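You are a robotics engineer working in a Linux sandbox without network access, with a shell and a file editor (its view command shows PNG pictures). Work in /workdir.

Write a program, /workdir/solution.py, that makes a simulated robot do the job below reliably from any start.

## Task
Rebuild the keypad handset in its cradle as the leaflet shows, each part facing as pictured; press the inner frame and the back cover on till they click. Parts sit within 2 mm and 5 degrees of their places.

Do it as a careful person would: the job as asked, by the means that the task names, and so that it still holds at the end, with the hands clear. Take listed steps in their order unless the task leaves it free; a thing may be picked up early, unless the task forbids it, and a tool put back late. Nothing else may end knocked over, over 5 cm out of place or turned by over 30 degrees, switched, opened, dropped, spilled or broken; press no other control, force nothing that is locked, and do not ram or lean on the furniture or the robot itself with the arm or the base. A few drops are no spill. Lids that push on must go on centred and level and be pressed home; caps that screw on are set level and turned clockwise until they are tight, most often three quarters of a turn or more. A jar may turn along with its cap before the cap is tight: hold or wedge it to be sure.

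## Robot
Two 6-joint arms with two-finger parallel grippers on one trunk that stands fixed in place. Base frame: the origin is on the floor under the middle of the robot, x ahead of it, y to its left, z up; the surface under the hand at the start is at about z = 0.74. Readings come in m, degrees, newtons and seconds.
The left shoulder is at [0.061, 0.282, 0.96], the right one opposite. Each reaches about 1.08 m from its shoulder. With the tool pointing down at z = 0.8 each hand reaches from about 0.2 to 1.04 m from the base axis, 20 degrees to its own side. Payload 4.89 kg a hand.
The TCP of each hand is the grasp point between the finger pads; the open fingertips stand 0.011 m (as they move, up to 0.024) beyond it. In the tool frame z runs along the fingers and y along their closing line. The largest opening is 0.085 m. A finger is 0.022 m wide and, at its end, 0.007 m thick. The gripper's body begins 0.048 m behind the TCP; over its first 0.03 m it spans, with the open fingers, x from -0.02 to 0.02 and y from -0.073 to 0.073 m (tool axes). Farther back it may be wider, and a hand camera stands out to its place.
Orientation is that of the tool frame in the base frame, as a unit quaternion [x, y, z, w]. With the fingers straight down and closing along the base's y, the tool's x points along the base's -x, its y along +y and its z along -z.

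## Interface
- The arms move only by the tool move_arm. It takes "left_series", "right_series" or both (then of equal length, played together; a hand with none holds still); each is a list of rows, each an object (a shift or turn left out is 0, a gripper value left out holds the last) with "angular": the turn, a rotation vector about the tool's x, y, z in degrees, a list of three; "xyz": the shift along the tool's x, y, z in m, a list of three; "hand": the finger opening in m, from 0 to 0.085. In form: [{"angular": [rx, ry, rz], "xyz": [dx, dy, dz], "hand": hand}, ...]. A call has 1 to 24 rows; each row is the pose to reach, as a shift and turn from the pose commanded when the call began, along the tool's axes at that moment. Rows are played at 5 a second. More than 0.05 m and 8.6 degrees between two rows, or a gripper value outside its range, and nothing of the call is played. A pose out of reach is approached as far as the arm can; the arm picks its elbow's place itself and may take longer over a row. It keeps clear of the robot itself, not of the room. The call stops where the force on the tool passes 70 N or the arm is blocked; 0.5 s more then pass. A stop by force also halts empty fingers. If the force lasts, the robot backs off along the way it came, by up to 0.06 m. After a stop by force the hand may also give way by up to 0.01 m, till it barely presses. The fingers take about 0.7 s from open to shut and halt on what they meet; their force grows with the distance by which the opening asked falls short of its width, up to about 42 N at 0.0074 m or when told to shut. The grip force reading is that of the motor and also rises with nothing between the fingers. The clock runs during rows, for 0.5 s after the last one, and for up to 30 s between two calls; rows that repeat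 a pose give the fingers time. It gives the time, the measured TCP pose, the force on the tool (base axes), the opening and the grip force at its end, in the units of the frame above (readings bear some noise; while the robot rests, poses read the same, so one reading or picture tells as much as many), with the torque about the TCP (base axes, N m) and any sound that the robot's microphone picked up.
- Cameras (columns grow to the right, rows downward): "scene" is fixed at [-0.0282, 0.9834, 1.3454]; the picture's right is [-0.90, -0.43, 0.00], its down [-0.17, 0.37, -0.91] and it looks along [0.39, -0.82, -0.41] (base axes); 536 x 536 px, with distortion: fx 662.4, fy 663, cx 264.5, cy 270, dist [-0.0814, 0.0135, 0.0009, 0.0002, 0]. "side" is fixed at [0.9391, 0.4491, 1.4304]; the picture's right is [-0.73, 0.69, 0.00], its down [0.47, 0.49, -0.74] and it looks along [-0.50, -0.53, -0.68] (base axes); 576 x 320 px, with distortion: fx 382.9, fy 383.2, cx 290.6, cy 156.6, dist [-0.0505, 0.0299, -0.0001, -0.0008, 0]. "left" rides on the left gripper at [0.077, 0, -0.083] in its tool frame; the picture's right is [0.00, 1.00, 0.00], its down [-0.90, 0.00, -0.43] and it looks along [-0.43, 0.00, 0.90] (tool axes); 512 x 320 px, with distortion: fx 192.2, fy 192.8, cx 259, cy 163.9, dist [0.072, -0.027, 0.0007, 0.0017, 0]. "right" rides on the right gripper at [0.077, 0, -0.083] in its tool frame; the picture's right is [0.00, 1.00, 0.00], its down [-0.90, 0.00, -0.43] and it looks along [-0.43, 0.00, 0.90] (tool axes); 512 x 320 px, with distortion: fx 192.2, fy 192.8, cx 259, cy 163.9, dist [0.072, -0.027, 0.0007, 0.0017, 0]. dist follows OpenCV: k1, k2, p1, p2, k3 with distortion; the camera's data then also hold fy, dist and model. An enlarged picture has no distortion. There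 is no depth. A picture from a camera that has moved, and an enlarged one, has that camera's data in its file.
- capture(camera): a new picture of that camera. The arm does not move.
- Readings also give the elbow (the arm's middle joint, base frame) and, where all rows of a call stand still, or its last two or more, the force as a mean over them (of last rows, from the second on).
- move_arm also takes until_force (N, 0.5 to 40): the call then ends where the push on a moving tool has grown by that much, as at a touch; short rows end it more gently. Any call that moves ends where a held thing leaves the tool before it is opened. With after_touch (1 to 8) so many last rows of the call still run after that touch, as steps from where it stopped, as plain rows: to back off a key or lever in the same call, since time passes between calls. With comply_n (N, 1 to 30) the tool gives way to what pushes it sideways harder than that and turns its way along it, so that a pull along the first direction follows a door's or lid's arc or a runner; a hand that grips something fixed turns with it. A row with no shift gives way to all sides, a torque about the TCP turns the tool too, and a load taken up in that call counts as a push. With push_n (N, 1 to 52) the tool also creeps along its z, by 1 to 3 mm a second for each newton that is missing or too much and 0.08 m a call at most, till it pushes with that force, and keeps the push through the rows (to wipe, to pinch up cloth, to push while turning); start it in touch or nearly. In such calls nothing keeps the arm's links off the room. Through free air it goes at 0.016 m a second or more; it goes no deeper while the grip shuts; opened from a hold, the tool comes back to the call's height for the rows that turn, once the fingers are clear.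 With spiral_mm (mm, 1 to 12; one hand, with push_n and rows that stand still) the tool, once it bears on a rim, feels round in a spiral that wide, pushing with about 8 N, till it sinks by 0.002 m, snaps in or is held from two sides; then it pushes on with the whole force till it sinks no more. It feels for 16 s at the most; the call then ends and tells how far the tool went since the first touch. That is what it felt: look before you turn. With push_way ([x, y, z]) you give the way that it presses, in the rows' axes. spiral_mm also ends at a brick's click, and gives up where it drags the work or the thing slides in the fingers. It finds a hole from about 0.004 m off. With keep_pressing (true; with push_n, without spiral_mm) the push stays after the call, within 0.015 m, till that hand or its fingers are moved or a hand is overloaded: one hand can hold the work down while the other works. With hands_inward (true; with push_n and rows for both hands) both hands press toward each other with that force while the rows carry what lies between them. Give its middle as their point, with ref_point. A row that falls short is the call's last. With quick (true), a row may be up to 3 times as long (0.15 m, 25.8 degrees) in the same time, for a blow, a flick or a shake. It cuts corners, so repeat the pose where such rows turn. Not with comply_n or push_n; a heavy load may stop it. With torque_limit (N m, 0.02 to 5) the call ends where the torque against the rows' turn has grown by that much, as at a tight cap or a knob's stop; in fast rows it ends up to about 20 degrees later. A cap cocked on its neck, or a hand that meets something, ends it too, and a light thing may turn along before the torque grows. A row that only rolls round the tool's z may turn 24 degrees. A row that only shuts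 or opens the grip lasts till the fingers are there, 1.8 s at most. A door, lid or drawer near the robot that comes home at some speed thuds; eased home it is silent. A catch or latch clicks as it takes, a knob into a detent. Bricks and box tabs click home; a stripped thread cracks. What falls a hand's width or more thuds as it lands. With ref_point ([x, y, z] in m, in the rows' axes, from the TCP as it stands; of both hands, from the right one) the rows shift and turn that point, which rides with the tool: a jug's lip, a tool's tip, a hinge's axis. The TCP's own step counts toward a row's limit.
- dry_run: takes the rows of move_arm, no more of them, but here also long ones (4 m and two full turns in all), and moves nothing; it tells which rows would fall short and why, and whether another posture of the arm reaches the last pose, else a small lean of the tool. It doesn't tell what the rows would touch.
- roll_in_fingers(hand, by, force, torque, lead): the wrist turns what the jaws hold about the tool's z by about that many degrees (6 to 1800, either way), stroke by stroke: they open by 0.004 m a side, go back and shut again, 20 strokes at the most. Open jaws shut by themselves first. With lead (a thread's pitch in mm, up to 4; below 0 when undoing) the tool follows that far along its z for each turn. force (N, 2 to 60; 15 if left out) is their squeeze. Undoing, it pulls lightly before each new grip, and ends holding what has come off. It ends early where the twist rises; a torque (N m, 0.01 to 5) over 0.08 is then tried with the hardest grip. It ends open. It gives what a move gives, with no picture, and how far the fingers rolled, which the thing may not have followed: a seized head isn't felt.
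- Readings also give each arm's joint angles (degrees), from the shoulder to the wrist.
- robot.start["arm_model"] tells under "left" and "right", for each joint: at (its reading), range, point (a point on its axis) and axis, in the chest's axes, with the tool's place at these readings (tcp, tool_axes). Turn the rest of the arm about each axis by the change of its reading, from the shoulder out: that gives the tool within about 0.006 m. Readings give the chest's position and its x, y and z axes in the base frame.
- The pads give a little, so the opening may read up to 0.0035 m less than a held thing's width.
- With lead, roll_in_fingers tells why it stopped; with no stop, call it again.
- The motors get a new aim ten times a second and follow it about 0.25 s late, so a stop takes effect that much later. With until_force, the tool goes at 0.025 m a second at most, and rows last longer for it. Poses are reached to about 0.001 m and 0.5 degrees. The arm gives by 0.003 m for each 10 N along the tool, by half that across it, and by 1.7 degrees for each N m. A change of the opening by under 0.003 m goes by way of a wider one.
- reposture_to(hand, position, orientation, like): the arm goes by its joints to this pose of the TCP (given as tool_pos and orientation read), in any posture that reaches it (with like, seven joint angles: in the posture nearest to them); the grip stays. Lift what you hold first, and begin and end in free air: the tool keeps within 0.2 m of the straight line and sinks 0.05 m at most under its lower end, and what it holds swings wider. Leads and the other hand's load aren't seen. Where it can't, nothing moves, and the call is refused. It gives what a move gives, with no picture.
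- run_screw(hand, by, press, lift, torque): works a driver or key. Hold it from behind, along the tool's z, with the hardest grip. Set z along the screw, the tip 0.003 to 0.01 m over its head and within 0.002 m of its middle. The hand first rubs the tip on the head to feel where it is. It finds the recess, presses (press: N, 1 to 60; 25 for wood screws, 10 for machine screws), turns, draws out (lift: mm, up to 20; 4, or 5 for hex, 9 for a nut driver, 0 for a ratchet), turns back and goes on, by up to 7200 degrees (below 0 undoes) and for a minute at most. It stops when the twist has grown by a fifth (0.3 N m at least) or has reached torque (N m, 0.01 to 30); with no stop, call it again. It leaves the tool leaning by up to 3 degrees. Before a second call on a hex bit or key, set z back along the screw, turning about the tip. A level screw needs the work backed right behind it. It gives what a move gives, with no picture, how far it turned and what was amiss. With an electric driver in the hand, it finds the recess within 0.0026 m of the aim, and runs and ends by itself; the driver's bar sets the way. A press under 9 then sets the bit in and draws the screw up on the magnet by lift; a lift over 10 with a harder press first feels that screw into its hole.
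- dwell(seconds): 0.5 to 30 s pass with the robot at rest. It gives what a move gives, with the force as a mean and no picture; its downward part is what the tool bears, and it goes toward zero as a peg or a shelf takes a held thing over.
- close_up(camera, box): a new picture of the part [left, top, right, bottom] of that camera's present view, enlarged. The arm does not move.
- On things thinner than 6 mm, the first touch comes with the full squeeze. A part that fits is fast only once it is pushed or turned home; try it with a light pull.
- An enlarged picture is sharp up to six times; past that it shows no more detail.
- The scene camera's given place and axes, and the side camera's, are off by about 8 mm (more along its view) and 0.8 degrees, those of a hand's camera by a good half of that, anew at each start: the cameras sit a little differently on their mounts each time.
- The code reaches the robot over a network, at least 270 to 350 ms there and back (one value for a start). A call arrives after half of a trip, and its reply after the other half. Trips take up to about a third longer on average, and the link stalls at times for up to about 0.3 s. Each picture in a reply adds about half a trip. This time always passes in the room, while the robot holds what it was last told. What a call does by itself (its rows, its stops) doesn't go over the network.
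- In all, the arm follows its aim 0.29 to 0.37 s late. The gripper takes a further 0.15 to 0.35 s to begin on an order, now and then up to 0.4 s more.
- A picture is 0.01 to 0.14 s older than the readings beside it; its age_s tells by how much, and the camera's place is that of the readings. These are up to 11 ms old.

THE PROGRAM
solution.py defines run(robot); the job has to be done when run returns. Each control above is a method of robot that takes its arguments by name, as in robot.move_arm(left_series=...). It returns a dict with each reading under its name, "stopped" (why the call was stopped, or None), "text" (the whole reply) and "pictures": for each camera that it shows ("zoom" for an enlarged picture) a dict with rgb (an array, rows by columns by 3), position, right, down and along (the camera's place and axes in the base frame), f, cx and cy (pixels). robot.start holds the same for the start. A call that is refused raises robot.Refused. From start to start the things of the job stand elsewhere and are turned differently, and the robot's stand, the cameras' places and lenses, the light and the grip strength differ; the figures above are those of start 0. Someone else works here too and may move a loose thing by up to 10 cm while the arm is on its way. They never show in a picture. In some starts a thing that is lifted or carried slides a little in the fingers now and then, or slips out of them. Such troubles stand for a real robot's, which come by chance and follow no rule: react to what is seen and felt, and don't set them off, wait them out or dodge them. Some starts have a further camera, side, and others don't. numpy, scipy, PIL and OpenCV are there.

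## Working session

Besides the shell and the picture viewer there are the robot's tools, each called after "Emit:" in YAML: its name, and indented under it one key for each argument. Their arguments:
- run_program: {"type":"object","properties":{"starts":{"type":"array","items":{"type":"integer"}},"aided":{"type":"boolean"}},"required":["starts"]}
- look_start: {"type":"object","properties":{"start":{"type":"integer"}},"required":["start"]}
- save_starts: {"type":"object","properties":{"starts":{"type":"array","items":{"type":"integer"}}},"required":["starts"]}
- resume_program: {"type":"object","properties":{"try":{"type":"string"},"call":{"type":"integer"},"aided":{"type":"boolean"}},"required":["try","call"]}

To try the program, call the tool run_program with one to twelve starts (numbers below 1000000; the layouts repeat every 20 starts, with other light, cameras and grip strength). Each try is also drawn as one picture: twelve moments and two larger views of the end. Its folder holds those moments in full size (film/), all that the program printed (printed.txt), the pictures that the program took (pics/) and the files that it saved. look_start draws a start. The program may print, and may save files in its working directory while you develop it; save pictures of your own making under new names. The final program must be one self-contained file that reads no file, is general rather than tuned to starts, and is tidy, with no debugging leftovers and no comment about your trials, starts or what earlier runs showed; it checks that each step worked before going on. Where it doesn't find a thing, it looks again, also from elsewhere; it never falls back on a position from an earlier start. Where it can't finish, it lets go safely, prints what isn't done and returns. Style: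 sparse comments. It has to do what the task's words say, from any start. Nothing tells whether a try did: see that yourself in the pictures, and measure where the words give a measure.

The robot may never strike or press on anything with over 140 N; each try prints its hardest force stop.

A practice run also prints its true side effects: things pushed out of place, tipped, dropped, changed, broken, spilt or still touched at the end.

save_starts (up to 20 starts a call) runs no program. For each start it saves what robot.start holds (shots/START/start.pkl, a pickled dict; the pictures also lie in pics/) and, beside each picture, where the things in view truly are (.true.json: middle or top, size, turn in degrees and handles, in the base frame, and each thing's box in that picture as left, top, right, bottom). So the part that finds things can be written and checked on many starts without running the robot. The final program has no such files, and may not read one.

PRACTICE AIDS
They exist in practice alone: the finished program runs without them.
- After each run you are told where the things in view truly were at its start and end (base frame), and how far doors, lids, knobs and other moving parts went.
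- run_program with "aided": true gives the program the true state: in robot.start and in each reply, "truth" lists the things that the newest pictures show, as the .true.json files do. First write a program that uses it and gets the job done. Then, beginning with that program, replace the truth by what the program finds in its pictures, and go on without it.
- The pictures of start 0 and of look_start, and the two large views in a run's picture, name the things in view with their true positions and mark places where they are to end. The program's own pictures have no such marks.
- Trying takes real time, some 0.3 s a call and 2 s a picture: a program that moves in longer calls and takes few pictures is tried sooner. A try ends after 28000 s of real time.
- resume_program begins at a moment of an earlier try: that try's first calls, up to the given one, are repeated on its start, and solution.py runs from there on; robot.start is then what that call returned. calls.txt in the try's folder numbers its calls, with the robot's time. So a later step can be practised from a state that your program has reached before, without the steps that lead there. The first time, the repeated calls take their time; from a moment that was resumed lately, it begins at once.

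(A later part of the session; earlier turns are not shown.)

View /tmp/m.png

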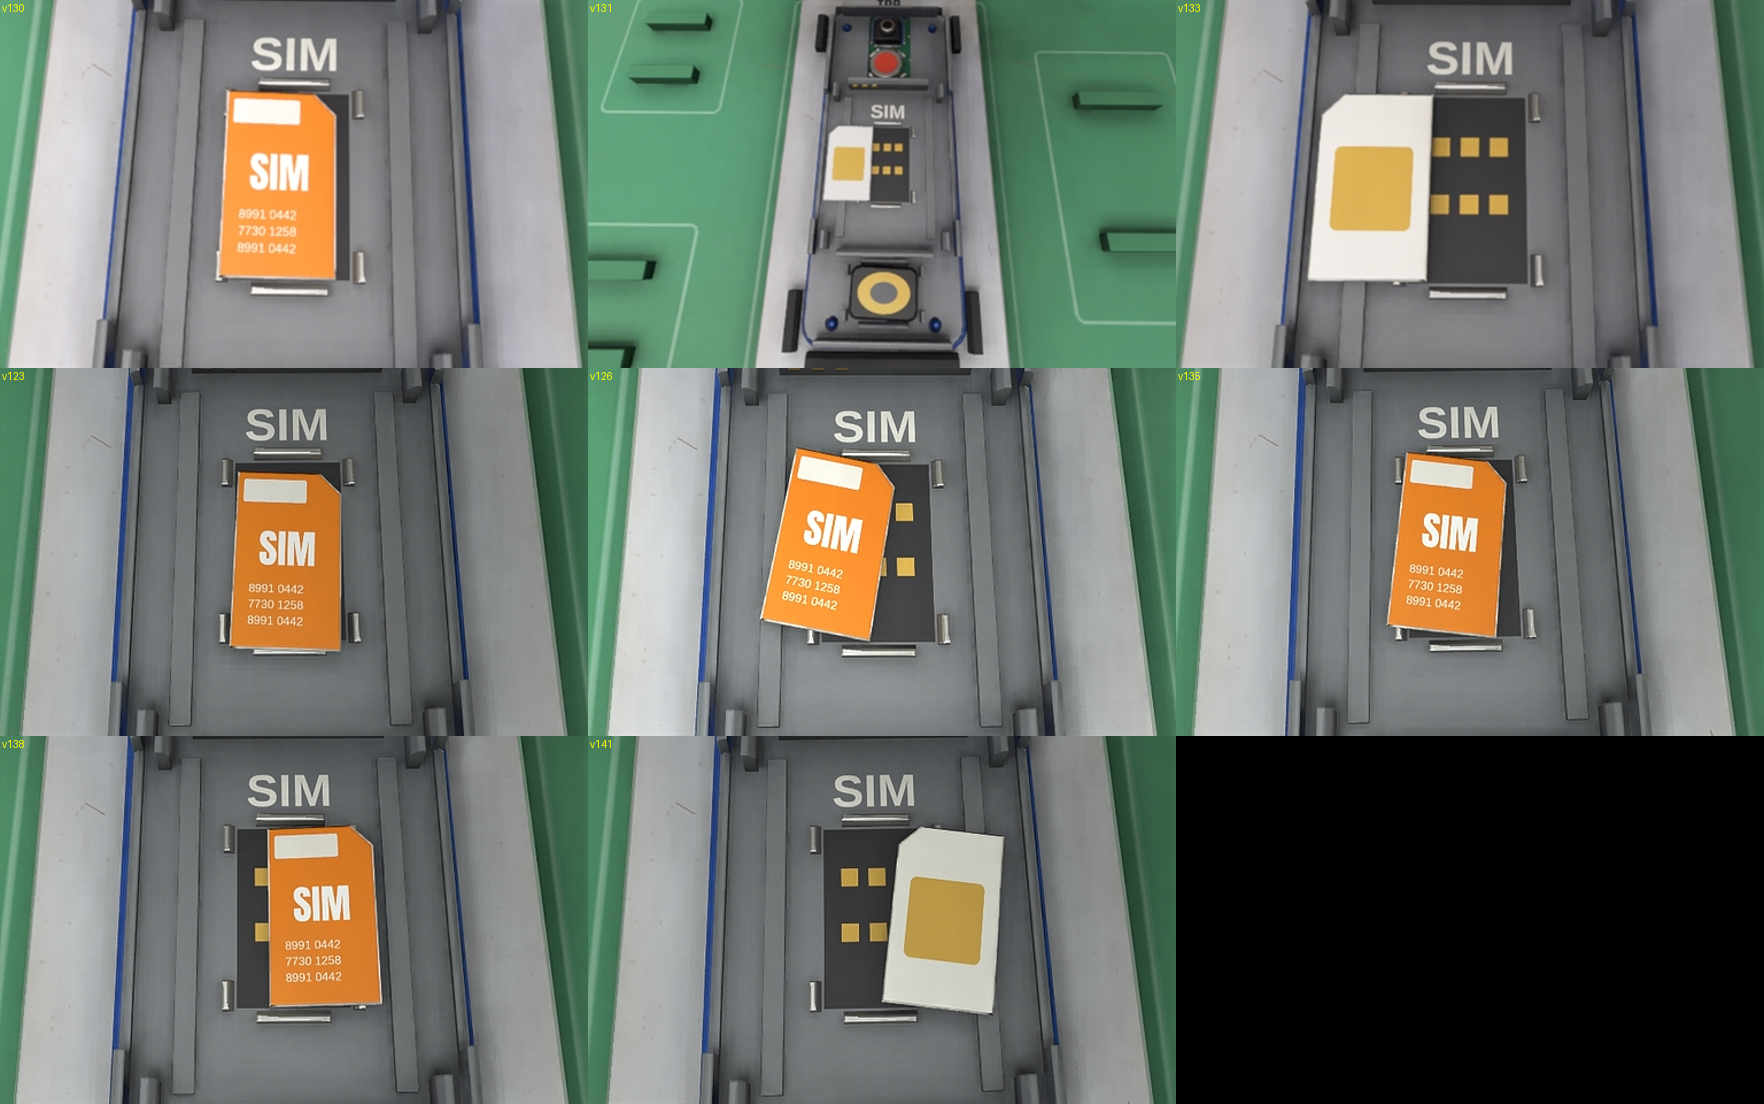

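```bash
cd /workdir; wc -l dev/*.py; cat dev/job.py
```

```text
   159 dev/arm.py
   153 dev/arm_v2.py
   161 dev/arm_v3.py
    81 dev/base.py
    33 dev/cal0.py
    64 dev/debug.py
    27 dev/digest.py
    48 dev/e1.py
    29 dev/e2.py
    30 dev/e3.py
    28 dev/e4.py
    57 dev/e5.py
    30 dev/e6.py
    16 dev/e7.py
    27 dev/geo.py
   442 dev/job.py
   219 dev/job_v1.py
   346 dev/job_v2.py
   409 dev/job_v3.py
    11 dev/mkres.py
    14 dev/mont.py
    21 dev/ov.py
    18 dev/res.py
    14 dev/stitch.py
    12 dev/t1.py
    10 dev/t2.py
    30 dev/t3.py
    19 dev/t4.py
    30 dev/t5.py
    16 dev/t6.py
    25 dev/t7.py
   375 dev/vision.py
   331 dev/vision_v2.py
   362 dev/vision_v3.py
  3647 total


# ---------------------------------------------------------------- the job

TABLE = 740.0
MAT_TOP, STAND_TOP = -13.9, -6.9  # from the front shell's underside
FINGER = 22.0


class Step:
    """Where a part goes in the front shell's frame, and how it is handled.

    Heights are from the part's underside: tip is that of the fingertips in the grip, rim that of the walls
    round its seat, and floor that of whatever stops the fingertips there. spot is where it may be pressed.
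    A hand that leans holds with the corners of its fingers, which fit between walls that stand close.
    """

    def __init__(self, part, side, x, z, tip, rim, floor, across=False, along=0.0, lean=0, spot=(0, 0), snaps=False):
        self.part, self.side, self.seat = part, side, pose(x, 0, z)
        self.tip, self.rim, self.floor, self.snaps = tip, rim, floor, snaps
        self.width = part.size[0 if across else 1]
        self.holds = [pose(along, 0, tip + FINGER / 2 * np.sin(np.radians(lean)), rz=90 * across + turn)
                      * pose(ry=lean) * pose(z=reach(self.width)) for turn in (0, 180)]
        self.spot = pose(spot[0], 0, part.mark.patches[-1][1] + reach(0), rz=spot[1])
        self.large, self.thin = part.radius > 50, part.size[2] < 1

    def lowest_tip(self, hand):
        return hand(np.c_[box(0, 0, FINGER, self.width + 8), np.full(8, -reach(self.width))])[:, 2].min()


STEPS = [
    Step(EARPIECE, 'left', 48.5, 2.0, tip=-2.6, rim=1.6, floor=1.9, across=True, spot=(-1.5, 90)),
    Step(DISPLAY, 'left', 19.6, 2.0, tip=-2.5, rim=1.6, floor=0.0),
    Step(KEYPAD, 'left', -25.9, 2.0, tip=-2.5, rim=1.6, floor=0.0),
    Step(BOARD, 'left', 0.0, 5.3, tip=-4.1, rim=4.2, floor=-3.3),
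    Step(MOTOR, 'left', 33.25, 6.5, tip=-2.0, rim=1.5, floor=1.5),
    Step(CAMERA, 'left', 47.7, 6.5, tip=-1.0, rim=1.5, floor=1.5, along=2.8),
    Step(FRAME, 'right', 0.0, 6.5, tip=-3.8, rim=7.0, floor=-4.5, spot=(-4.35, 0), snaps=True),
    Step(SPEAKER, 'right', -43.0, 7.5, tip=-1.5, rim=1.5, floor=1.3, along=-7.7, lean=30, spot=(0, 90)),
    Step(SIM, 'right', -4.35, 7.5, tip=-4.5, rim=1.4, floor=1.2),
    Step(BATTERY, 'right', -4.3, 8.85, tip=-0.3, rim=4.5, floor=0.65),
    Step(COVER, 'right', 0.0, 1.8, tip=3.5, rim=12.5, floor=0.0, snaps=True),
]


def level(place):
    return pose(*place.p, rz=place.yaw)


def handset(steps, hiding):
    """What shows of the shell and the parts of these steps, where the part of hiding may cover some."""
    patches = list(SHELL.patches)
    for step in steps + hiding:
        patches += [(outline + step.seat.p[:2], z + step.seat.p[2], colour, sharp and index > 0 and step in steps)
                    for index, (outline, z, colour, sharp) in enumerate(step.part.patches)]
    return Part('handset', SHELL.size, patches)


class Load:
    """A part in the fingers, and its pose in the hand's frame."""

    def __init__(self, arm, step, held):
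        self.arm, self.step, self.part = arm, step, step.part.mark
        view = self.view(held)
        give = 1.0 if step.large else 0.001
        place, score = fit(self.part, view.hand * held, [view], (30, 30, give, 0.001, give, 0.3))
        note('load', (held.inv() * view.hand.inv() * place), score, arm.opening)
        if score < 0.3:
            raise Miss('it is not in the fingers as planned')
        self.first = self.held = view.hand.inv() * place
        self.slide = np.zeros(3)
        self.scale = np.clip(120 / self.part.radius, 2, 8)
        _, mask, half = self.part.paint(self.scale, margin=0)
        self.mask = cv2.erode(mask, np.ones((5, 5)), borderValue=0)[..., None] * np.ones(3, np.float32)
        self.half = half / self.scale
        self.looks = self.texture(view, self.slide)

    def view(self, held):
        if abs(self.arm.opening - self.step.width) > 1.6:
            raise Miss('the fingers do not hold it')
        return self.arm.look_at(self.part, self.arm.at * held, 12)

    def slid(self, slide):
        """Its pose after it has moved ahead, up and nose down between the pads."""
        middle = self.first((0, 0, self.part.face))
        return pose(*(middle + (slide[0], 0, slide[1])), ry=slide[2]) * pose(*-middle) * self.first

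    def texture(self, view, slide):
        image = tones(view.plan(view.hand * self.slid(slide) * pose(z=self.part.face), self.half, self.scale)[0])
        fine, coarse = (cv2.GaussianBlur(image * self.mask, (0, 0), s) / (cv2.GaussianBlur(self.mask, (0, 0), s) + 1e-6)
                        for s in (1.3, 5))
        detail = ((fine - coarse) * self.mask).ravel()
        return detail / norm(detail)

    def check(self):
        """Looks whether the part has slid, and follows it if so."""
        view = self.view(self.held)
        alike = lambda slide: float(self.texture(view, slide) @ self.looks)
        cost = lambda slide: ((slide / (6, 50, 10 + 3000 / self.part.radius)) ** 2).sum() - alike(slide)
        guesses = [self.slide]
        if alike(self.slide) < 0.6:
            guesses += [np.array([0, z, pitch]) for z in np.arange(-9, 3, 0.6) for pitch in range(-16, 17, 2)]
        start = min(guesses, key=cost)
        corners = start + np.vstack([np.zeros(3), 0.3 * np.eye(3)])
        self.slide = minimize(cost, start, method='Nelder-Mead',
                              options={'initial_simplex': corners, 'xatol': 0.03, 'fatol': 1}).x
        note('SLID' if norm(self.slide) > 1 else 'in hand', self.slide, alike(self.slide), alike(np.zeros(3)), self.arm.opening)
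        if alike(self.slide) < 0.3:
            raise Miss('it has turned in the fingers')
        self.held = self.slid(self.slide)
        return view.hand * self.held


class Job:
    def __init__(self, robot):
        self.robot = robot
        self.arms = {side: Arm(robot, side) for side in ('left', 'right')}
        self.arm = None
        self.middle = np.array([520.0, 0.0])
        self.cruise = TABLE + 100
        self.shell = None
        self.done = []

    # ------------------------------------------------------------ getting ready

    def mat_middle(self):
        x, y = np.meshgrid(np.arange(200, 900, 10.0), np.arange(-600, 600, 10.0), indexing='ij')
        grid = np.stack([x, y, np.full_like(x, TABLE + 8)], -1)
        votes = np.zeros(x.shape)
        for picture in self.robot.start['pictures'].values():
            colours, inside = View(picture, given_eye(picture)).sample(grid)
            tone = tones(colours)
            votes += inside & (tone[..., 1] < -0.2) & (tone[..., 2] < -0.05)
        green = cv2.morphologyEx((votes > 0).astype(np.uint8), cv2.MORPH_CLOSE, np.ones((9, 9)))
        green = cv2.morphologyEx(green, cv2.MORPH_OPEN, np.ones((7, 7)))
        count, labels, stats, _ = cv2.connectedComponentsWithStats(green)
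        return grid[labels == 1 + stats[1:, 4].argmax()].mean(0)[:2] if count > 1 else self.middle

    def park(self, arm):
        arm.travel(pose(470, self.middle[1] + arm.sign * 380, TABLE + 280), TABLE + 150)

    def use(self, side):
        """Makes this the working arm, with the other out of its way."""
        if self.arm is not self.arms[side]:
            self.park(self.arms['left' if side == 'right' else 'right'])
            self.arm = self.arms[side]
        return self.arm

    def survey(self, x, y, half):
        self.arm.travel(pose(x + 10, y, TABLE + 220), self.cruise, opening=85)
        corners = box(x, y, 2 * half[0], 2 * half[1])
        return self.arm.look(np.c_[corners, np.full(8, TABLE + 15)], 0)

    def find_shell(self):
        for shift in ((0, 0), (0, 150), (0, -150), (-120, 0), (80, 0)):
            x, y = self.middle + shift
            view = self.survey(x, y, (110, 150))
            alike, shell = match(SHELL, view, pose(x, y, TABLE + 24), (100, 140))[0]
            note('shell', alike, shell)
            if alike > 0.45:
                self.middle = shell.p[:2]
                return shell
        raise Trouble('the front shell was not found')

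    def calibrate(self, guess):
        """Finds the camera's true mount from views of the front shell and a touch of its floor."""
        arm, views = self.arm, []
        for x, y, z, yaw in ((55, 0, 75, 0), (-10, 0, 50, 0), (30, 45, 60, 0),
                             (0, -60, 55, -90), (0, 5, 45, -90), (0, 30, 55, 80)):
            arm.travel(guess * pose(x, y * arm.sign, z, rz=yaw * arm.sign), guess.p[2] + 45, opening=85)
            views.append(arm.look(guess(np.c_[box(-3, 0, 88, 36), np.full(8, 2)]), 10))
            if len(views) == 1:
                seen = search(SHELL, guess, views[0], 25, FLAT)[0]
                guess = pose(*seen.p[:2], guess.p[2], rz=seen.yaw)
        edges = []
        for view in views:
            place = match(SHELL, view, guess.moved(z=2), (25, 25), np.arange(-3, 4, 1.5), scale=2)[0][1]
            for freedom, span in ((FLAT, 3.0), (FLAT, 2.0), (FREE, 2.0)):
                place, score = fit(SHELL, place, [view], freedom, span)
            note('calib view', score)
            if score > 0.6:
                edges.append((view, find_edges(SHELL, place, view, 0.5)))
        if len(edges) < 4:
            raise Miss('the front shell was not seen well enough')

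        def errors(x, floor=None):
            mount, shell = CAMERA_MOUNT * pose(*x[:6]), guess * pose(*x[6:9], rz=x[9])
            off = np.concatenate([misfit(v, e, shell, v.hand * mount) for v, e in edges])
            height = mount.p[2] - CAMERA_MOUNT.p[2] if floor is None else shell.p[2] + SHELL.face - floor
            return np.r_[off, x[:6] / 50, 100 * height]

        x = least_squares(errors, np.zeros(10)).x
        spot = guess * pose(*x[6:9], rz=x[9]) * pose(19.5, 0, SHELL.face + reach(0))
        arm.travel(spot.moved(z=25), guess.p[2] + 45, opening=0)
        if arm.go(spot.moved(z=-25), step=2.2, rest=0, until_force=2, comply_n=8):
            raise Miss('the front shell was not felt where it was seen')
        arm.touch(3)
        floor = arm.at.p[2] - reach(0)
        arm.go(arm.at.moved(z=25), rest=0)
        x = least_squares(errors, x, args=(floor,)).x
        note('calib', x, guess * pose(*x[6:9], rz=x[9]), np.std(errors(x, floor)), floor, np.median(arm.offsets, 0))
        if np.std(errors(x, floor)) > 0.4:
            raise Miss('the views of the front shell do not agree')
        arm.mount = CAMERA_MOUNT * pose(*x[:6])
        return guess * pose(*x[6:9], rz=x[9])

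    def prepare(self):
        self.middle = self.mat_middle()
        self.use('right')
        shells = [self.find_shell()]
        for side in ('right', 'left'):
            self.use(side)
            shells.append(self.again(3, lambda: self.calibrate(shells[-1])))
        self.shell = Pose((*shells[2].p[:2], (shells[1].p[2] + shells[2].p[2]) / 2), shells[2].R)
        self.cruise = self.shell.p[2] + 52

    def again(self, times, action):
        for attempt in range(1, times + 1):
            try:
                return action()
            except Miss as miss:
                note('MISS', miss)
                if attempt == times:
                    raise
                self.let_go()

    def let_go(self):
        """Sets down what the hand may hold, and lifts it clear."""
        arm = self.arm
        if arm.squeeze > 4 and arm.opening > 4:
            arm.go(Pose((*arm.at.p[:2], TABLE), arm.at.R), step=4, rest=0, until_force=2)
            arm.grip(arm.opening + 4)
        if arm.at.p[2] < self.cruise:
            arm.go(Pose((*arm.at.p[:2], self.cruise), arm.at.R), step=15)

    # ------------------------------------------------------------ finding things

    def inspect(self, part, guess, ahead=45, margin=18):
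        """A close picture from above."""
        height = max(guess.p[2] + 45 + 0.35 * part.radius, self.cruise)
        self.arm.travel(pose(guess.p[0] + ahead, guess.p[1], height), self.cruise, opening=70)
        return self.arm.look_at(part, guess, margin)

    def track(self, hiding=()):
        """Follows the handset, which has some play in its cradle."""
        model = handset(self.done, list(hiding))
        view = self.inspect(model, self.shell, margin=8)
        place, score = fit(model, self.shell, [view], LEVEL, 3.0)
        note('track', self.shell.inv() * place, score, place.p)
        if score > 0.35:
            self.shell = level(Pose((*place.p[:2], self.shell.p[2]), place.R))

    def locate(self, step, aside):
        part, sign = step.part, self.arms[step.side].sign
        rest = self.shell.p[2] + (MAT_TOP if part is COVER else STAND_TOP)
        for x, y in ((0, 210), (0, 20), (0, 400), (-160, 200), (0, -210), (-160, -200), (0, -400)):
            self.use('left' if y * sign > 0 else 'right')
            x, y = self.middle + (x - aside, y * sign + aside)
            view = self.survey(x, y, (140, 210))
            found = match(part, view, pose(x, y, rest + part.face), (120, 170), count=3)
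            note('----', part.name, [(round(a, 2), b.p, round(b.yaw)) for a, b in found])
            for guess in (guess for alike, guess in found if alike > 0.25):
                views = [self.inspect(part, guess, ahead) for ahead in (45, 0)]
                place = find(part, [guess, guess * pose(rz=180)][:1 + (part.period == 360)], views, 12)
                if place is not None:
                    return self.rested(part, place, views)
        raise Miss('it was not found')

    def rested(self, part, place, views):
        """The pose made level, if the part lies flat on a stand or on the mat."""
        for top in self.shell.p[2] + np.array([STAND_TOP, MAT_TOP]):
            if abs(place.p[2] - top - 0.3) < 1.8 and place.tilt < np.clip(60 / part.radius, 1.5, 5):
                return fit(part, level(Pose((*place.p[:2], top), place.R)), views[:1])[0]
        return place

    def measure(self, step):
        """Where the part lies, from its seat; None if it is not about there."""
        part, seat = step.part.mark, self.shell * step.seat
        views = [self.inspect(part, seat, ahead) for ahead in (0, 45)]
        place = find(part, [seat], views[::-1], 9, swing=24)
        note('RESULT', part.name, place and seat.inv() * place)
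        if place is not None and (seat.inv() * place).p[2] > -3:
            return seat.inv() * place

    # ------------------------------------------------------------ fitting a part

    def hold(self, step, place):
        """The hand's pose on the part, turned so that the wrist stays in range at both ends of the way."""
        return min(step.holds, key=lambda h: max(abs(self.arm.wrist(p * h)) for p in (place, self.shell * step.seat)))

    def pick(self, step, place):
        arm, part = self.arm, step.part
        if part.period < 360:
            place = place * pose(rz=wrap(place.yaw, part.period or 0.01) - place.yaw)
        hold = self.hold(step, place)
        arm.travel(place * hold.moved(z=part.size[2] - step.tip + 7), self.cruise, opening=step.width + 8)
        seen, score = fit(part, place, [arm.look_at(part, place)], NEAR if step.large else LEVEL)
        note('before', seen, place.inv() * seen, score)
        if score < 0.45:
            raise Miss('it is no longer where it was seen')
        goal = seen * hold
        ground = min(self.shell.p[2] + MAT_TOP, seen(np.c_[box(0, 0, *part.size[:2]), np.zeros(8)])[:, 2].min())
        goal = goal.moved(z=max(0, ground - step.lowest_tip(goal)))
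        if not arm.settle(goal, 0.7, 0.45):
            note('met something', arm.at.p - goal.p, arm.force)
            if arm.at.p[2] - goal.p[2] > part.size[2] - step.tip:
                raise Miss('the fingers met something')
        arm.grip(step.width - 3)
        held = arm.at.inv() * seen
        note('gripped', arm.opening, arm.squeeze, held * hold)
        return Load(arm, step, Pose(held.p * (1, 0, 1), hold.inv().R))

    def put(self, step, load):
        arm, seat = self.arm, self.shell * step.seat
        above = lambda height: (seat * load.held.inv()).moved(z=height)
        gap = lambda: max(0, step.floor - step.lowest_tip(load.held.inv()))
        arm.go(Pose((*arm.at.p[:2], self.cruise), arm.at.R), step=10, rest=0)
        for _ in range(3):
            arm.travel(above(max(step.rim, gap()) + 7), self.cruise)
            load.check()
            if gap() > step.rim:
                # The fingers find no room lower down, so the part falls the last few millimetres.
                arm.settle(above(gap() + 0.9), 0.3, 0.7, tries=10)
                note('DROP', seat.inv() * arm.at * load.held, (arm.at * load.held).p, arm.force, arm.stopped)
                break
            arm.settle(above(step.rim + 1.5), 0.4, 0.8)
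            arm.touch(2)
            deep = lambda: (seat.inv() * load.check()).p[2] < gap() + 1.2 + step.snaps
            if deep():
                break
            note('WIGGLE', seat.inv() * arm.at * load.held, arm.force)
            arm.wiggle()
            arm.touch(2)
            if deep():
                break
        note('down', seat.inv() * arm.at * load.held, arm.force, arm.snaps)
        self.release(step)

    def release(self, step):
        self.arm.grip(step.width + 4.5)
        self.arm.settle(self.arm.at.moved(z=12), tries=1)

    def press(self, height, snaps):
        """Presses till it clicks, or shows by its height that it has."""
        arm = self.arm
        for force in (8, 15, 25):
            arm.push(force, np.zeros((8, 2)))
            note('press', force, arm.force, arm.at.p[2] - height, arm.snaps - snaps)
            if arm.snaps > snaps:
                break
        arm.push(2, np.zeros((8, 2)))
        note('pressed', arm.at.p[2] - height)
        return arm.snaps > snaps or arm.at.p[2] < height + 0.45

    def seated(self, step, off, snaps, slack):
        """Whether the part looks and feels to be down in its place. One with catches is pressed home."""
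        arm, seat = self.arm, self.shell * step.seat
        if np.abs(off.p[:2]).max() > (5 if step.large else 1.6) or abs(off.yaw) > 4 or off.tilt > 3 + 5 * slack:
            return False
        height = (seat * step.spot).p[2]
        spot = level(seat * off) * step.spot * pose(rz=0 if arm.sign > 0 or not step.spot.yaw else 180)
        arm.travel(spot.moved(z=10), self.cruise, opening=0)
        arm.settle(spot.moved(z=3), 0.7, 1, tries=2)
        arm.touch(2.5, height - 2)
        home = -1.5 < arm.at.p[2] - height < 0.6 + slack + 1.3 * step.snaps
        note('FEEL' if home else 'HIGH', step.part.name, arm.at.p[2] - height, arm.force)
        if home and step.snaps:
            home = self.press(height, snaps)
        arm.go(arm.at.moved(z=15), step=5, rest=0)
        return home

    def shift(self, step, off):
        """Closes the fingers on the seat's middle line to square the part, and slides it along into place."""
        arm, seat = self.arm, self.shell * step.seat
        hold = self.hold(step, seat).moved(z=max(0, step.floor + 0.4 - step.tip))
        along = hold.R[:2, 0] / norm(hold.R[:2, 0])
        along = along * (along @ off.p[:2])
        start = seat * pose(*along) * hold
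        room = 2 * norm(off.p[:2] - along) + FINGER * abs(np.sin(np.radians(off.yaw))) + 5
        arm.travel(start.moved(z=step.rim + 8), self.cruise, opening=step.width + room)
        arm.settle(start.moved(z=2 * step.thin), 0.5, 0.45)
        if step.thin:
            arm.touch(2)
        arm.grip(step.width - 1.2)
        note('SHIFT', step.part.name, arm.at.p - start.p, arm.force, arm.opening, arm.squeeze)
        goal = Pose((*(seat * hold).p[:2], arm.at.p[2]), start.R)
        if step.thin:
            arm.push(1, np.outer(np.minimum(np.arange(1, 9) / 6, 1), (goal.p - arm.at.p)[:2]))
        else:
            arm.settle(goal, 0.3, 0.7)
        self.release(step)

    def bed(self, step, snaps):
        """Sees to it that a part that lies at its seat gets all the way in."""
        for attempt in range(5):
            off = self.measure(step)
            if off is None:
                return False
            if self.seated(step, off, snaps, 0.1 * attempt):
                return True
            if step.large and attempt == 2:
                return False
            try:
                self.shift(step, off)
            except Miss as miss:
                note('MISS', miss)
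                self.release(step)
            if not step.large:
                self.track([step])
        return False

    def install(self, step):
        snaps = {arm: arm.snaps for arm in self.arms.values()}
        for attempt in range(6):
            try:
                self.use(step.side)
                if not (attempt and step.large):
                    self.track()
                self.put(step, self.pick(step, self.locate(step, 25 * (attempt % 3))))
            except Miss as miss:
                note('MISS', miss)
                self.let_go()
            if self.again(3, lambda: self.bed(step, snaps[self.arm])):
                return
        raise Trouble('it could not be brought into its place')

    def run(self):
        try:
            self.prepare()
            for step in STEPS:
                self.install(step)
                self.done.append(step)
        except (Trouble, self.robot.Refused) as trouble:
            names = [step.part.name for step in STEPS if step not in self.done]
            print(f'Stopped at the {names[0]}: {trouble}. Not fitted: {", ".join(names)}.')
            note('STOPPED', trouble)
            self.let_go()
        self.park(self.arm)


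def run(robot):
    Job(robot).run()
```

```bash
cd /workdir; cat dev/arm.py; cat dev/debug.py; cat dev/build.sh dev/buildx.sh dev/e7.py
```

```text
# ---------------------------------------------------------------- the arms
# A hand's frame lies at its TCP, with z up and x ahead when the fingers point down and close along y.

FLIP = np.diag([-1.0, 1.0, -1.0])
CAMERA_MOUNT = Pose((-76.85, 0, 82.7), pose(ry=-25.47).R @ np.array([[0, 1, 0], [1, 0, 0], [0, 0, -1]]))


class Trouble(Exception):
    """The job cannot go on."""


class Miss(Trouble):
    """An attempt went wrong and may be made again."""


def reach(opening):
    """How far the fingertips stand beyond the TCP."""
    return np.sqrt(57.0 ** 2 - ((opening - 12.3) / 2) ** 2) - 32.9


def given_eye(picture):
    axes = np.array([picture['right'], picture['down'], picture['along']]).T
    return Pose(1000 * np.array(picture['position']), Rotation.from_matrix(axes).as_matrix())


class Arm:
    def __init__(self, robot, side):
        self.robot, self.side = robot, side
        self.sign = 1 if side == 'left' else -1
        self.lens = robot.start['pictures'][side]
        self.mount = CAMERA_MOUNT
        self.offsets = []
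        self.snaps = 0
        self.base = 1000 * np.array(robot.start['arm_model'][side]['point'][0][:2])
        self.read(robot.start)

    def read(self, reply):
        turn = Rotation.from_quat(reply[self.side + '_orientation']).as_matrix()
        self.at = Pose(1000 * np.array(reply[self.side + '_tool_pos']), turn @ FLIP)
        self.opening = 1000 * reply[self.side + '_opening']
        self.force = np.array(reply[self.side + '_wrist_force'])
        self.squeeze = reply[self.side + '_finger_force']
        self.stopped = reply['stopped']
        self.listen(reply)

    def listen(self, reply):
        self.snaps += any(line.startswith('heard') and ('snap' in line or 'click' in line)
                          for line in reply['text'].splitlines())
        return reply

    def play(self, steps, opening=None, **options):
        rows = [{'xyz': (FLIP @ s[:3] / 1000).tolist(), 'angular': (FLIP @ s[3:]).tolist()} for s in steps]
        if opening is not None:
            for row in rows:
                row['hand'] = float(np.clip(opening, 0, 85)) / 1000
        self.read(self.robot.move_arm(**{self.side + '_series': rows}, **options))
        if self.stopped and 'left the tool' in self.stopped:
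            raise Miss('it slipped out of the fingers')

    def heading(self, p):
        x, y = p[:2] - self.base
        return np.degrees(np.arctan2(y, x) + self.sign * np.arcsin(min(1.0, 127 / np.hypot(x, y))))

    def wrist(self, place):
        return wrap(place.yaw - self.heading(place.p))

    def go(self, goal, opening=None, step=35.0, rest=2, **options):
        """Straight to goal, turning the way that the wrist allows. False if the arm was stopped."""
        while True:
            spin = self.wrist(goal) - self.wrist(self.at) + self.heading(goal.p) - self.heading(self.at.p)
            legs = int(max(abs(spin) / 150, norm(goal.p - self.at.p) / step / 20)) + 1
            end = goal
            if legs > 1:
                end = Pose(self.at.p + (goal.p - self.at.p) / legs, pose(rz=spin / legs).R @ self.at.R)
            change = self.at.inv() * end
            change = np.r_[change.p, change.turn]
            count = min(24 - rest, int(max(norm(change[:3]) / step, norm(change[3:]) / 8)) + 1)
            self.play([change * min(i / count, 1) for i in range(1, count + rest + 1)], opening, **options)
            if self.stopped or legs == 1:
                return not self.stopped

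    def travel(self, goal, floor, opening=None):
        """To goal, by a way that keeps the TCP above floor."""
        if norm((goal.p - self.at.p)[:2]) > 6 or abs(wrap(goal.yaw - self.at.yaw)) > 10:
            if self.at.p[2] < floor - 2:
                self.go(Pose((*self.at.p[:2], floor), self.at.R), rest=0)
            if goal.p[2] < floor - 2:
                self.go(Pose((*goal.p[:2], floor), goal.R), opening, rest=0)
        if not self.go(goal, opening) or norm(goal.p - self.at.p) > 10:
            raise Miss(f'the {self.side} arm did not reach its pose')

    def settle(self, goal, lateral=0.4, vertical=0.6, tries=5):
        """Small compliant steps, until the reading is that near goal. False if the hand met something."""
        asked, rests = np.zeros(3), []
        for attempt in range(tries):
            change = self.at.inv() * goal
            askew = (np.abs(change.turn) > (0.6, 0.6, 0.42)).any()
            if norm(change.p[:2]) <= lateral + 0.02 * attempt and abs(change.p[2]) <= vertical and not askew:
                break
            rests.append(self.at.p - asked)
            shift = goal.p - np.mean(rests[-4:], 0) - asked
            asked = asked + shift
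            # The joints move in steps, so a short move is made by way of a longer one, with a slight lean.
            lean = np.copysign((0.2 + 0.03 * attempt, 0.15, 0), change.turn) * (attempt > 0)
            move = np.r_[self.at.R.T @ shift, change.turn if askew else lean]
            count = int(max(norm(shift) / 4, norm(change.turn) / 4)) + 1
            steps = [move * i / count for i in range(1, count + 1)]
            detour = [move + (0, 0, 2.5, 0, 0, 0)] * (norm(shift) < 1.5)
            self.play(detour + steps, comply_n=8, until_force=6)
            if self.stopped:
                return False
        return True

    def push(self, force, way):
        """Bears down with force along a way of sideways shifts."""
        steps = [np.r_[self.at.R.T @ (x, y, 0), 0, 0, 0] for x, y in way]
        self.play(steps, push_n=force, push_way=(FLIP @ -self.at.R[2]).tolist())

    def touch(self, force=2.0, deepest=-np.inf):
        """Creeps down until the hand bears on something."""
        for _ in range(12):
            before = self.at.p[2]
            self.push(force, np.zeros((5, 2)))
            if (self.force[2] > force / 2 and before - self.at.p[2] < 0.4) or self.at.p[2] < deepest:
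                break

    def wiggle(self):
        self.push(2, np.repeat([(0, 0), (1.3, 0), (0, 1.3), (-1.3, 0), (0, -1.3), (0, 0)], 3, axis=0))

    def grip(self, opening):
        self.play([np.zeros(6)] * 2, opening)

    def look(self, points=None, margin=8):
        """A picture from this hand, enlarged on the given points."""
        if points is None:
            picture = self.listen(self.robot.capture(camera=self.side))['pictures'][self.side]
        else:
            uv = View(self.lens, self.at * self.mount).project(points)
            size = np.array(self.lens['rgb'].shape[1::-1])
            low, high = np.clip(uv.min(0) - margin, 0, size), np.clip(uv.max(0) + margin, 0, size)
            half = size / 2 * np.clip(((high - low) / size).max(), 1 / 6, 0.95)
            middle = np.clip((low + high) / 2, half, size - half)
            area = [int(round(v)) for v in (*(middle - half), *(middle + half))]
            picture = self.listen(self.robot.close_up(camera=self.side, box=area))['pictures']['zoom']
        hand = given_eye(picture) * CAMERA_MOUNT.inv()
        self.offsets.append(self.at.p - hand.p)
        hand.p = hand.p + np.median(self.offsets, 0)
        if norm(hand.p - self.at.p) < 0.6:
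            hand.p = (hand.p + self.at.p) / 2
        self.at = hand
        view = View(picture, hand * self.mount)
        view.hand = hand
        return view

    def look_at(self, part, place, margin=8):
        corners = box(0, 0, *part.size[:2])
        return self.look(place(np.c_[corners, np.full(8, part.face)]), margin)


import pickle as _pickle, traceback as _tb
np.set_printoptions(precision=2, suppress=True, linewidth=250)
_LOG = open('log.txt', 'w')
_N = [0, 0.0]
_VIEWS = []
_TRUE = {}

def _fmt(a):
    if isinstance(a, (float, np.floating)): return f'{a:.2f}'
    if isinstance(a, Pose): return f'<{a.p} {a.turn}>'
    if isinstance(a, (list, tuple)): return '(' + ' '.join(_fmt(b) for b in a) + ')'
    return str(a)

def note(*a):
    print(f'[{_N[0]} v{len(_VIEWS) - 1} {_N[1]:.0f}s]', *[_fmt(b) for b in a], file=_LOG, flush=True)

class _Spy:
    def __init__(self, robot):
        self._r, self.start, self.Refused = robot, robot.start, robot.Refused
        self._f = open('trace.txt', 'w')
    def __getattr__(self, name):
        def call(**kw):
            rep = getattr(self._r, name)(**kw)
            _N[0] += 1
            _N[1] = rep.get('time') or _N[1]
            if name == 'move_arm':
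                side = 'left' if 'left_series' in kw else 'right'
                rows = kw[side + '_series']
                extra = [l for l in rep['text'].splitlines() if not l.startswith(('time', 'left_', 'right_', 'chest', 'left joints', 'right joints'))]
                print(_N[0], _N[1], side, len(rows), np.array(rows[-1]['xyz']) * 1000, np.array(rows[-1]['angular']), rows[-1].get('hand'), {k: v for k, v in kw.items() if 'series' not in k}, '->', np.array(rep[side + '_tool_pos']) * 1000, rep[side + '_wrist_force'], rep[side + '_opening'], rep[side + '_finger_force'], extra, file=self._f, flush=True)
                if extra and not (len(extra) == 1 and 'changed by as much' in extra[0]): note('   >>', extra)
            else:
                extra = [l for l in rep['text'].splitlines() if l.startswith(('heard', 'stopped'))]
                if extra: note('   >>', extra)
                print(_N[0], name, kw, extra, file=self._f, flush=True)
                tr = rep.get('truth')
                if tr:
                    if isinstance(tr, dict): tr = tr.get('things', sum([v for v in tr.values() if isinstance(v, list)], []))
                    for t in tr:
                        key = (tuple(t.get('centre', t.get('top', ()))), t.get('yaw'), t.get('tilt'))
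                        if _TRUE.get(t['name']) != key:
                            print('      TRUE', t['name'], np.array(key[0]) * 1000, key[1:], file=self._f, flush=True)
                            _TRUE[t['name']] = key
            return rep
        return call

_look = Arm.look
def _look2(self, *a, **k):
    v = _look(self, *a, **k)
    cv2.imwrite(f'v{len(_VIEWS):03d}.png', v.rgb[::-1, ::-1, ::-1].astype(np.uint8))
    _VIEWS.append(dict(f=v.f, centre=v.centre, dist=v.dist, eye=(v.eye.p, v.eye.R), hand=(v.hand.p, v.hand.R), side=self.side, opening=self.opening, offset=self.offsets[-1]))
    _pickle.dump(_VIEWS, open('views.pkl', 'wb'))
    return v
Arm.look = _look2

_run = run
def run(robot):
    try:
        _run(_Spy(robot))
    except Exception:
        note(_tb.format_exc())
        raise
cd /workdir; cat dev/vision.py dev/arm.py dev/job.py dev/debug.py > solution.py; python3 -m py_compile solution.py
cd /workdir; cat dev/vision.py dev/arm.py dev/job.py dev/$1 dev/debug.py > solution.py; python3 -m py_compile solution.py

_put = Job.put
_tried = set()
def _put2(self, step, load):
    rng = np.random.default_rng(int(abs(self.robot.start['left_tool_pos'][0]) * 1e4) + STEPS.index(step))
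    seat = step.seat
    if step not in _tried and rng.random() < 0.6:
        a, r = rng.uniform(0, 6.28), rng.uniform(1.8, 3.5)
        step.seat = seat * pose(r * np.cos(a), r * np.sin(a), 0 if step.large else 1, rz=rng.uniform(-1, 1) * (2 if step.large else 8))
        note('SABOTAGE', step.part.name, seat.inv() * step.seat)
    _tried.add(step)
    try:
        _put(self, step, load)
    finally:
        step.seat = seat
Job.put = _put2
```

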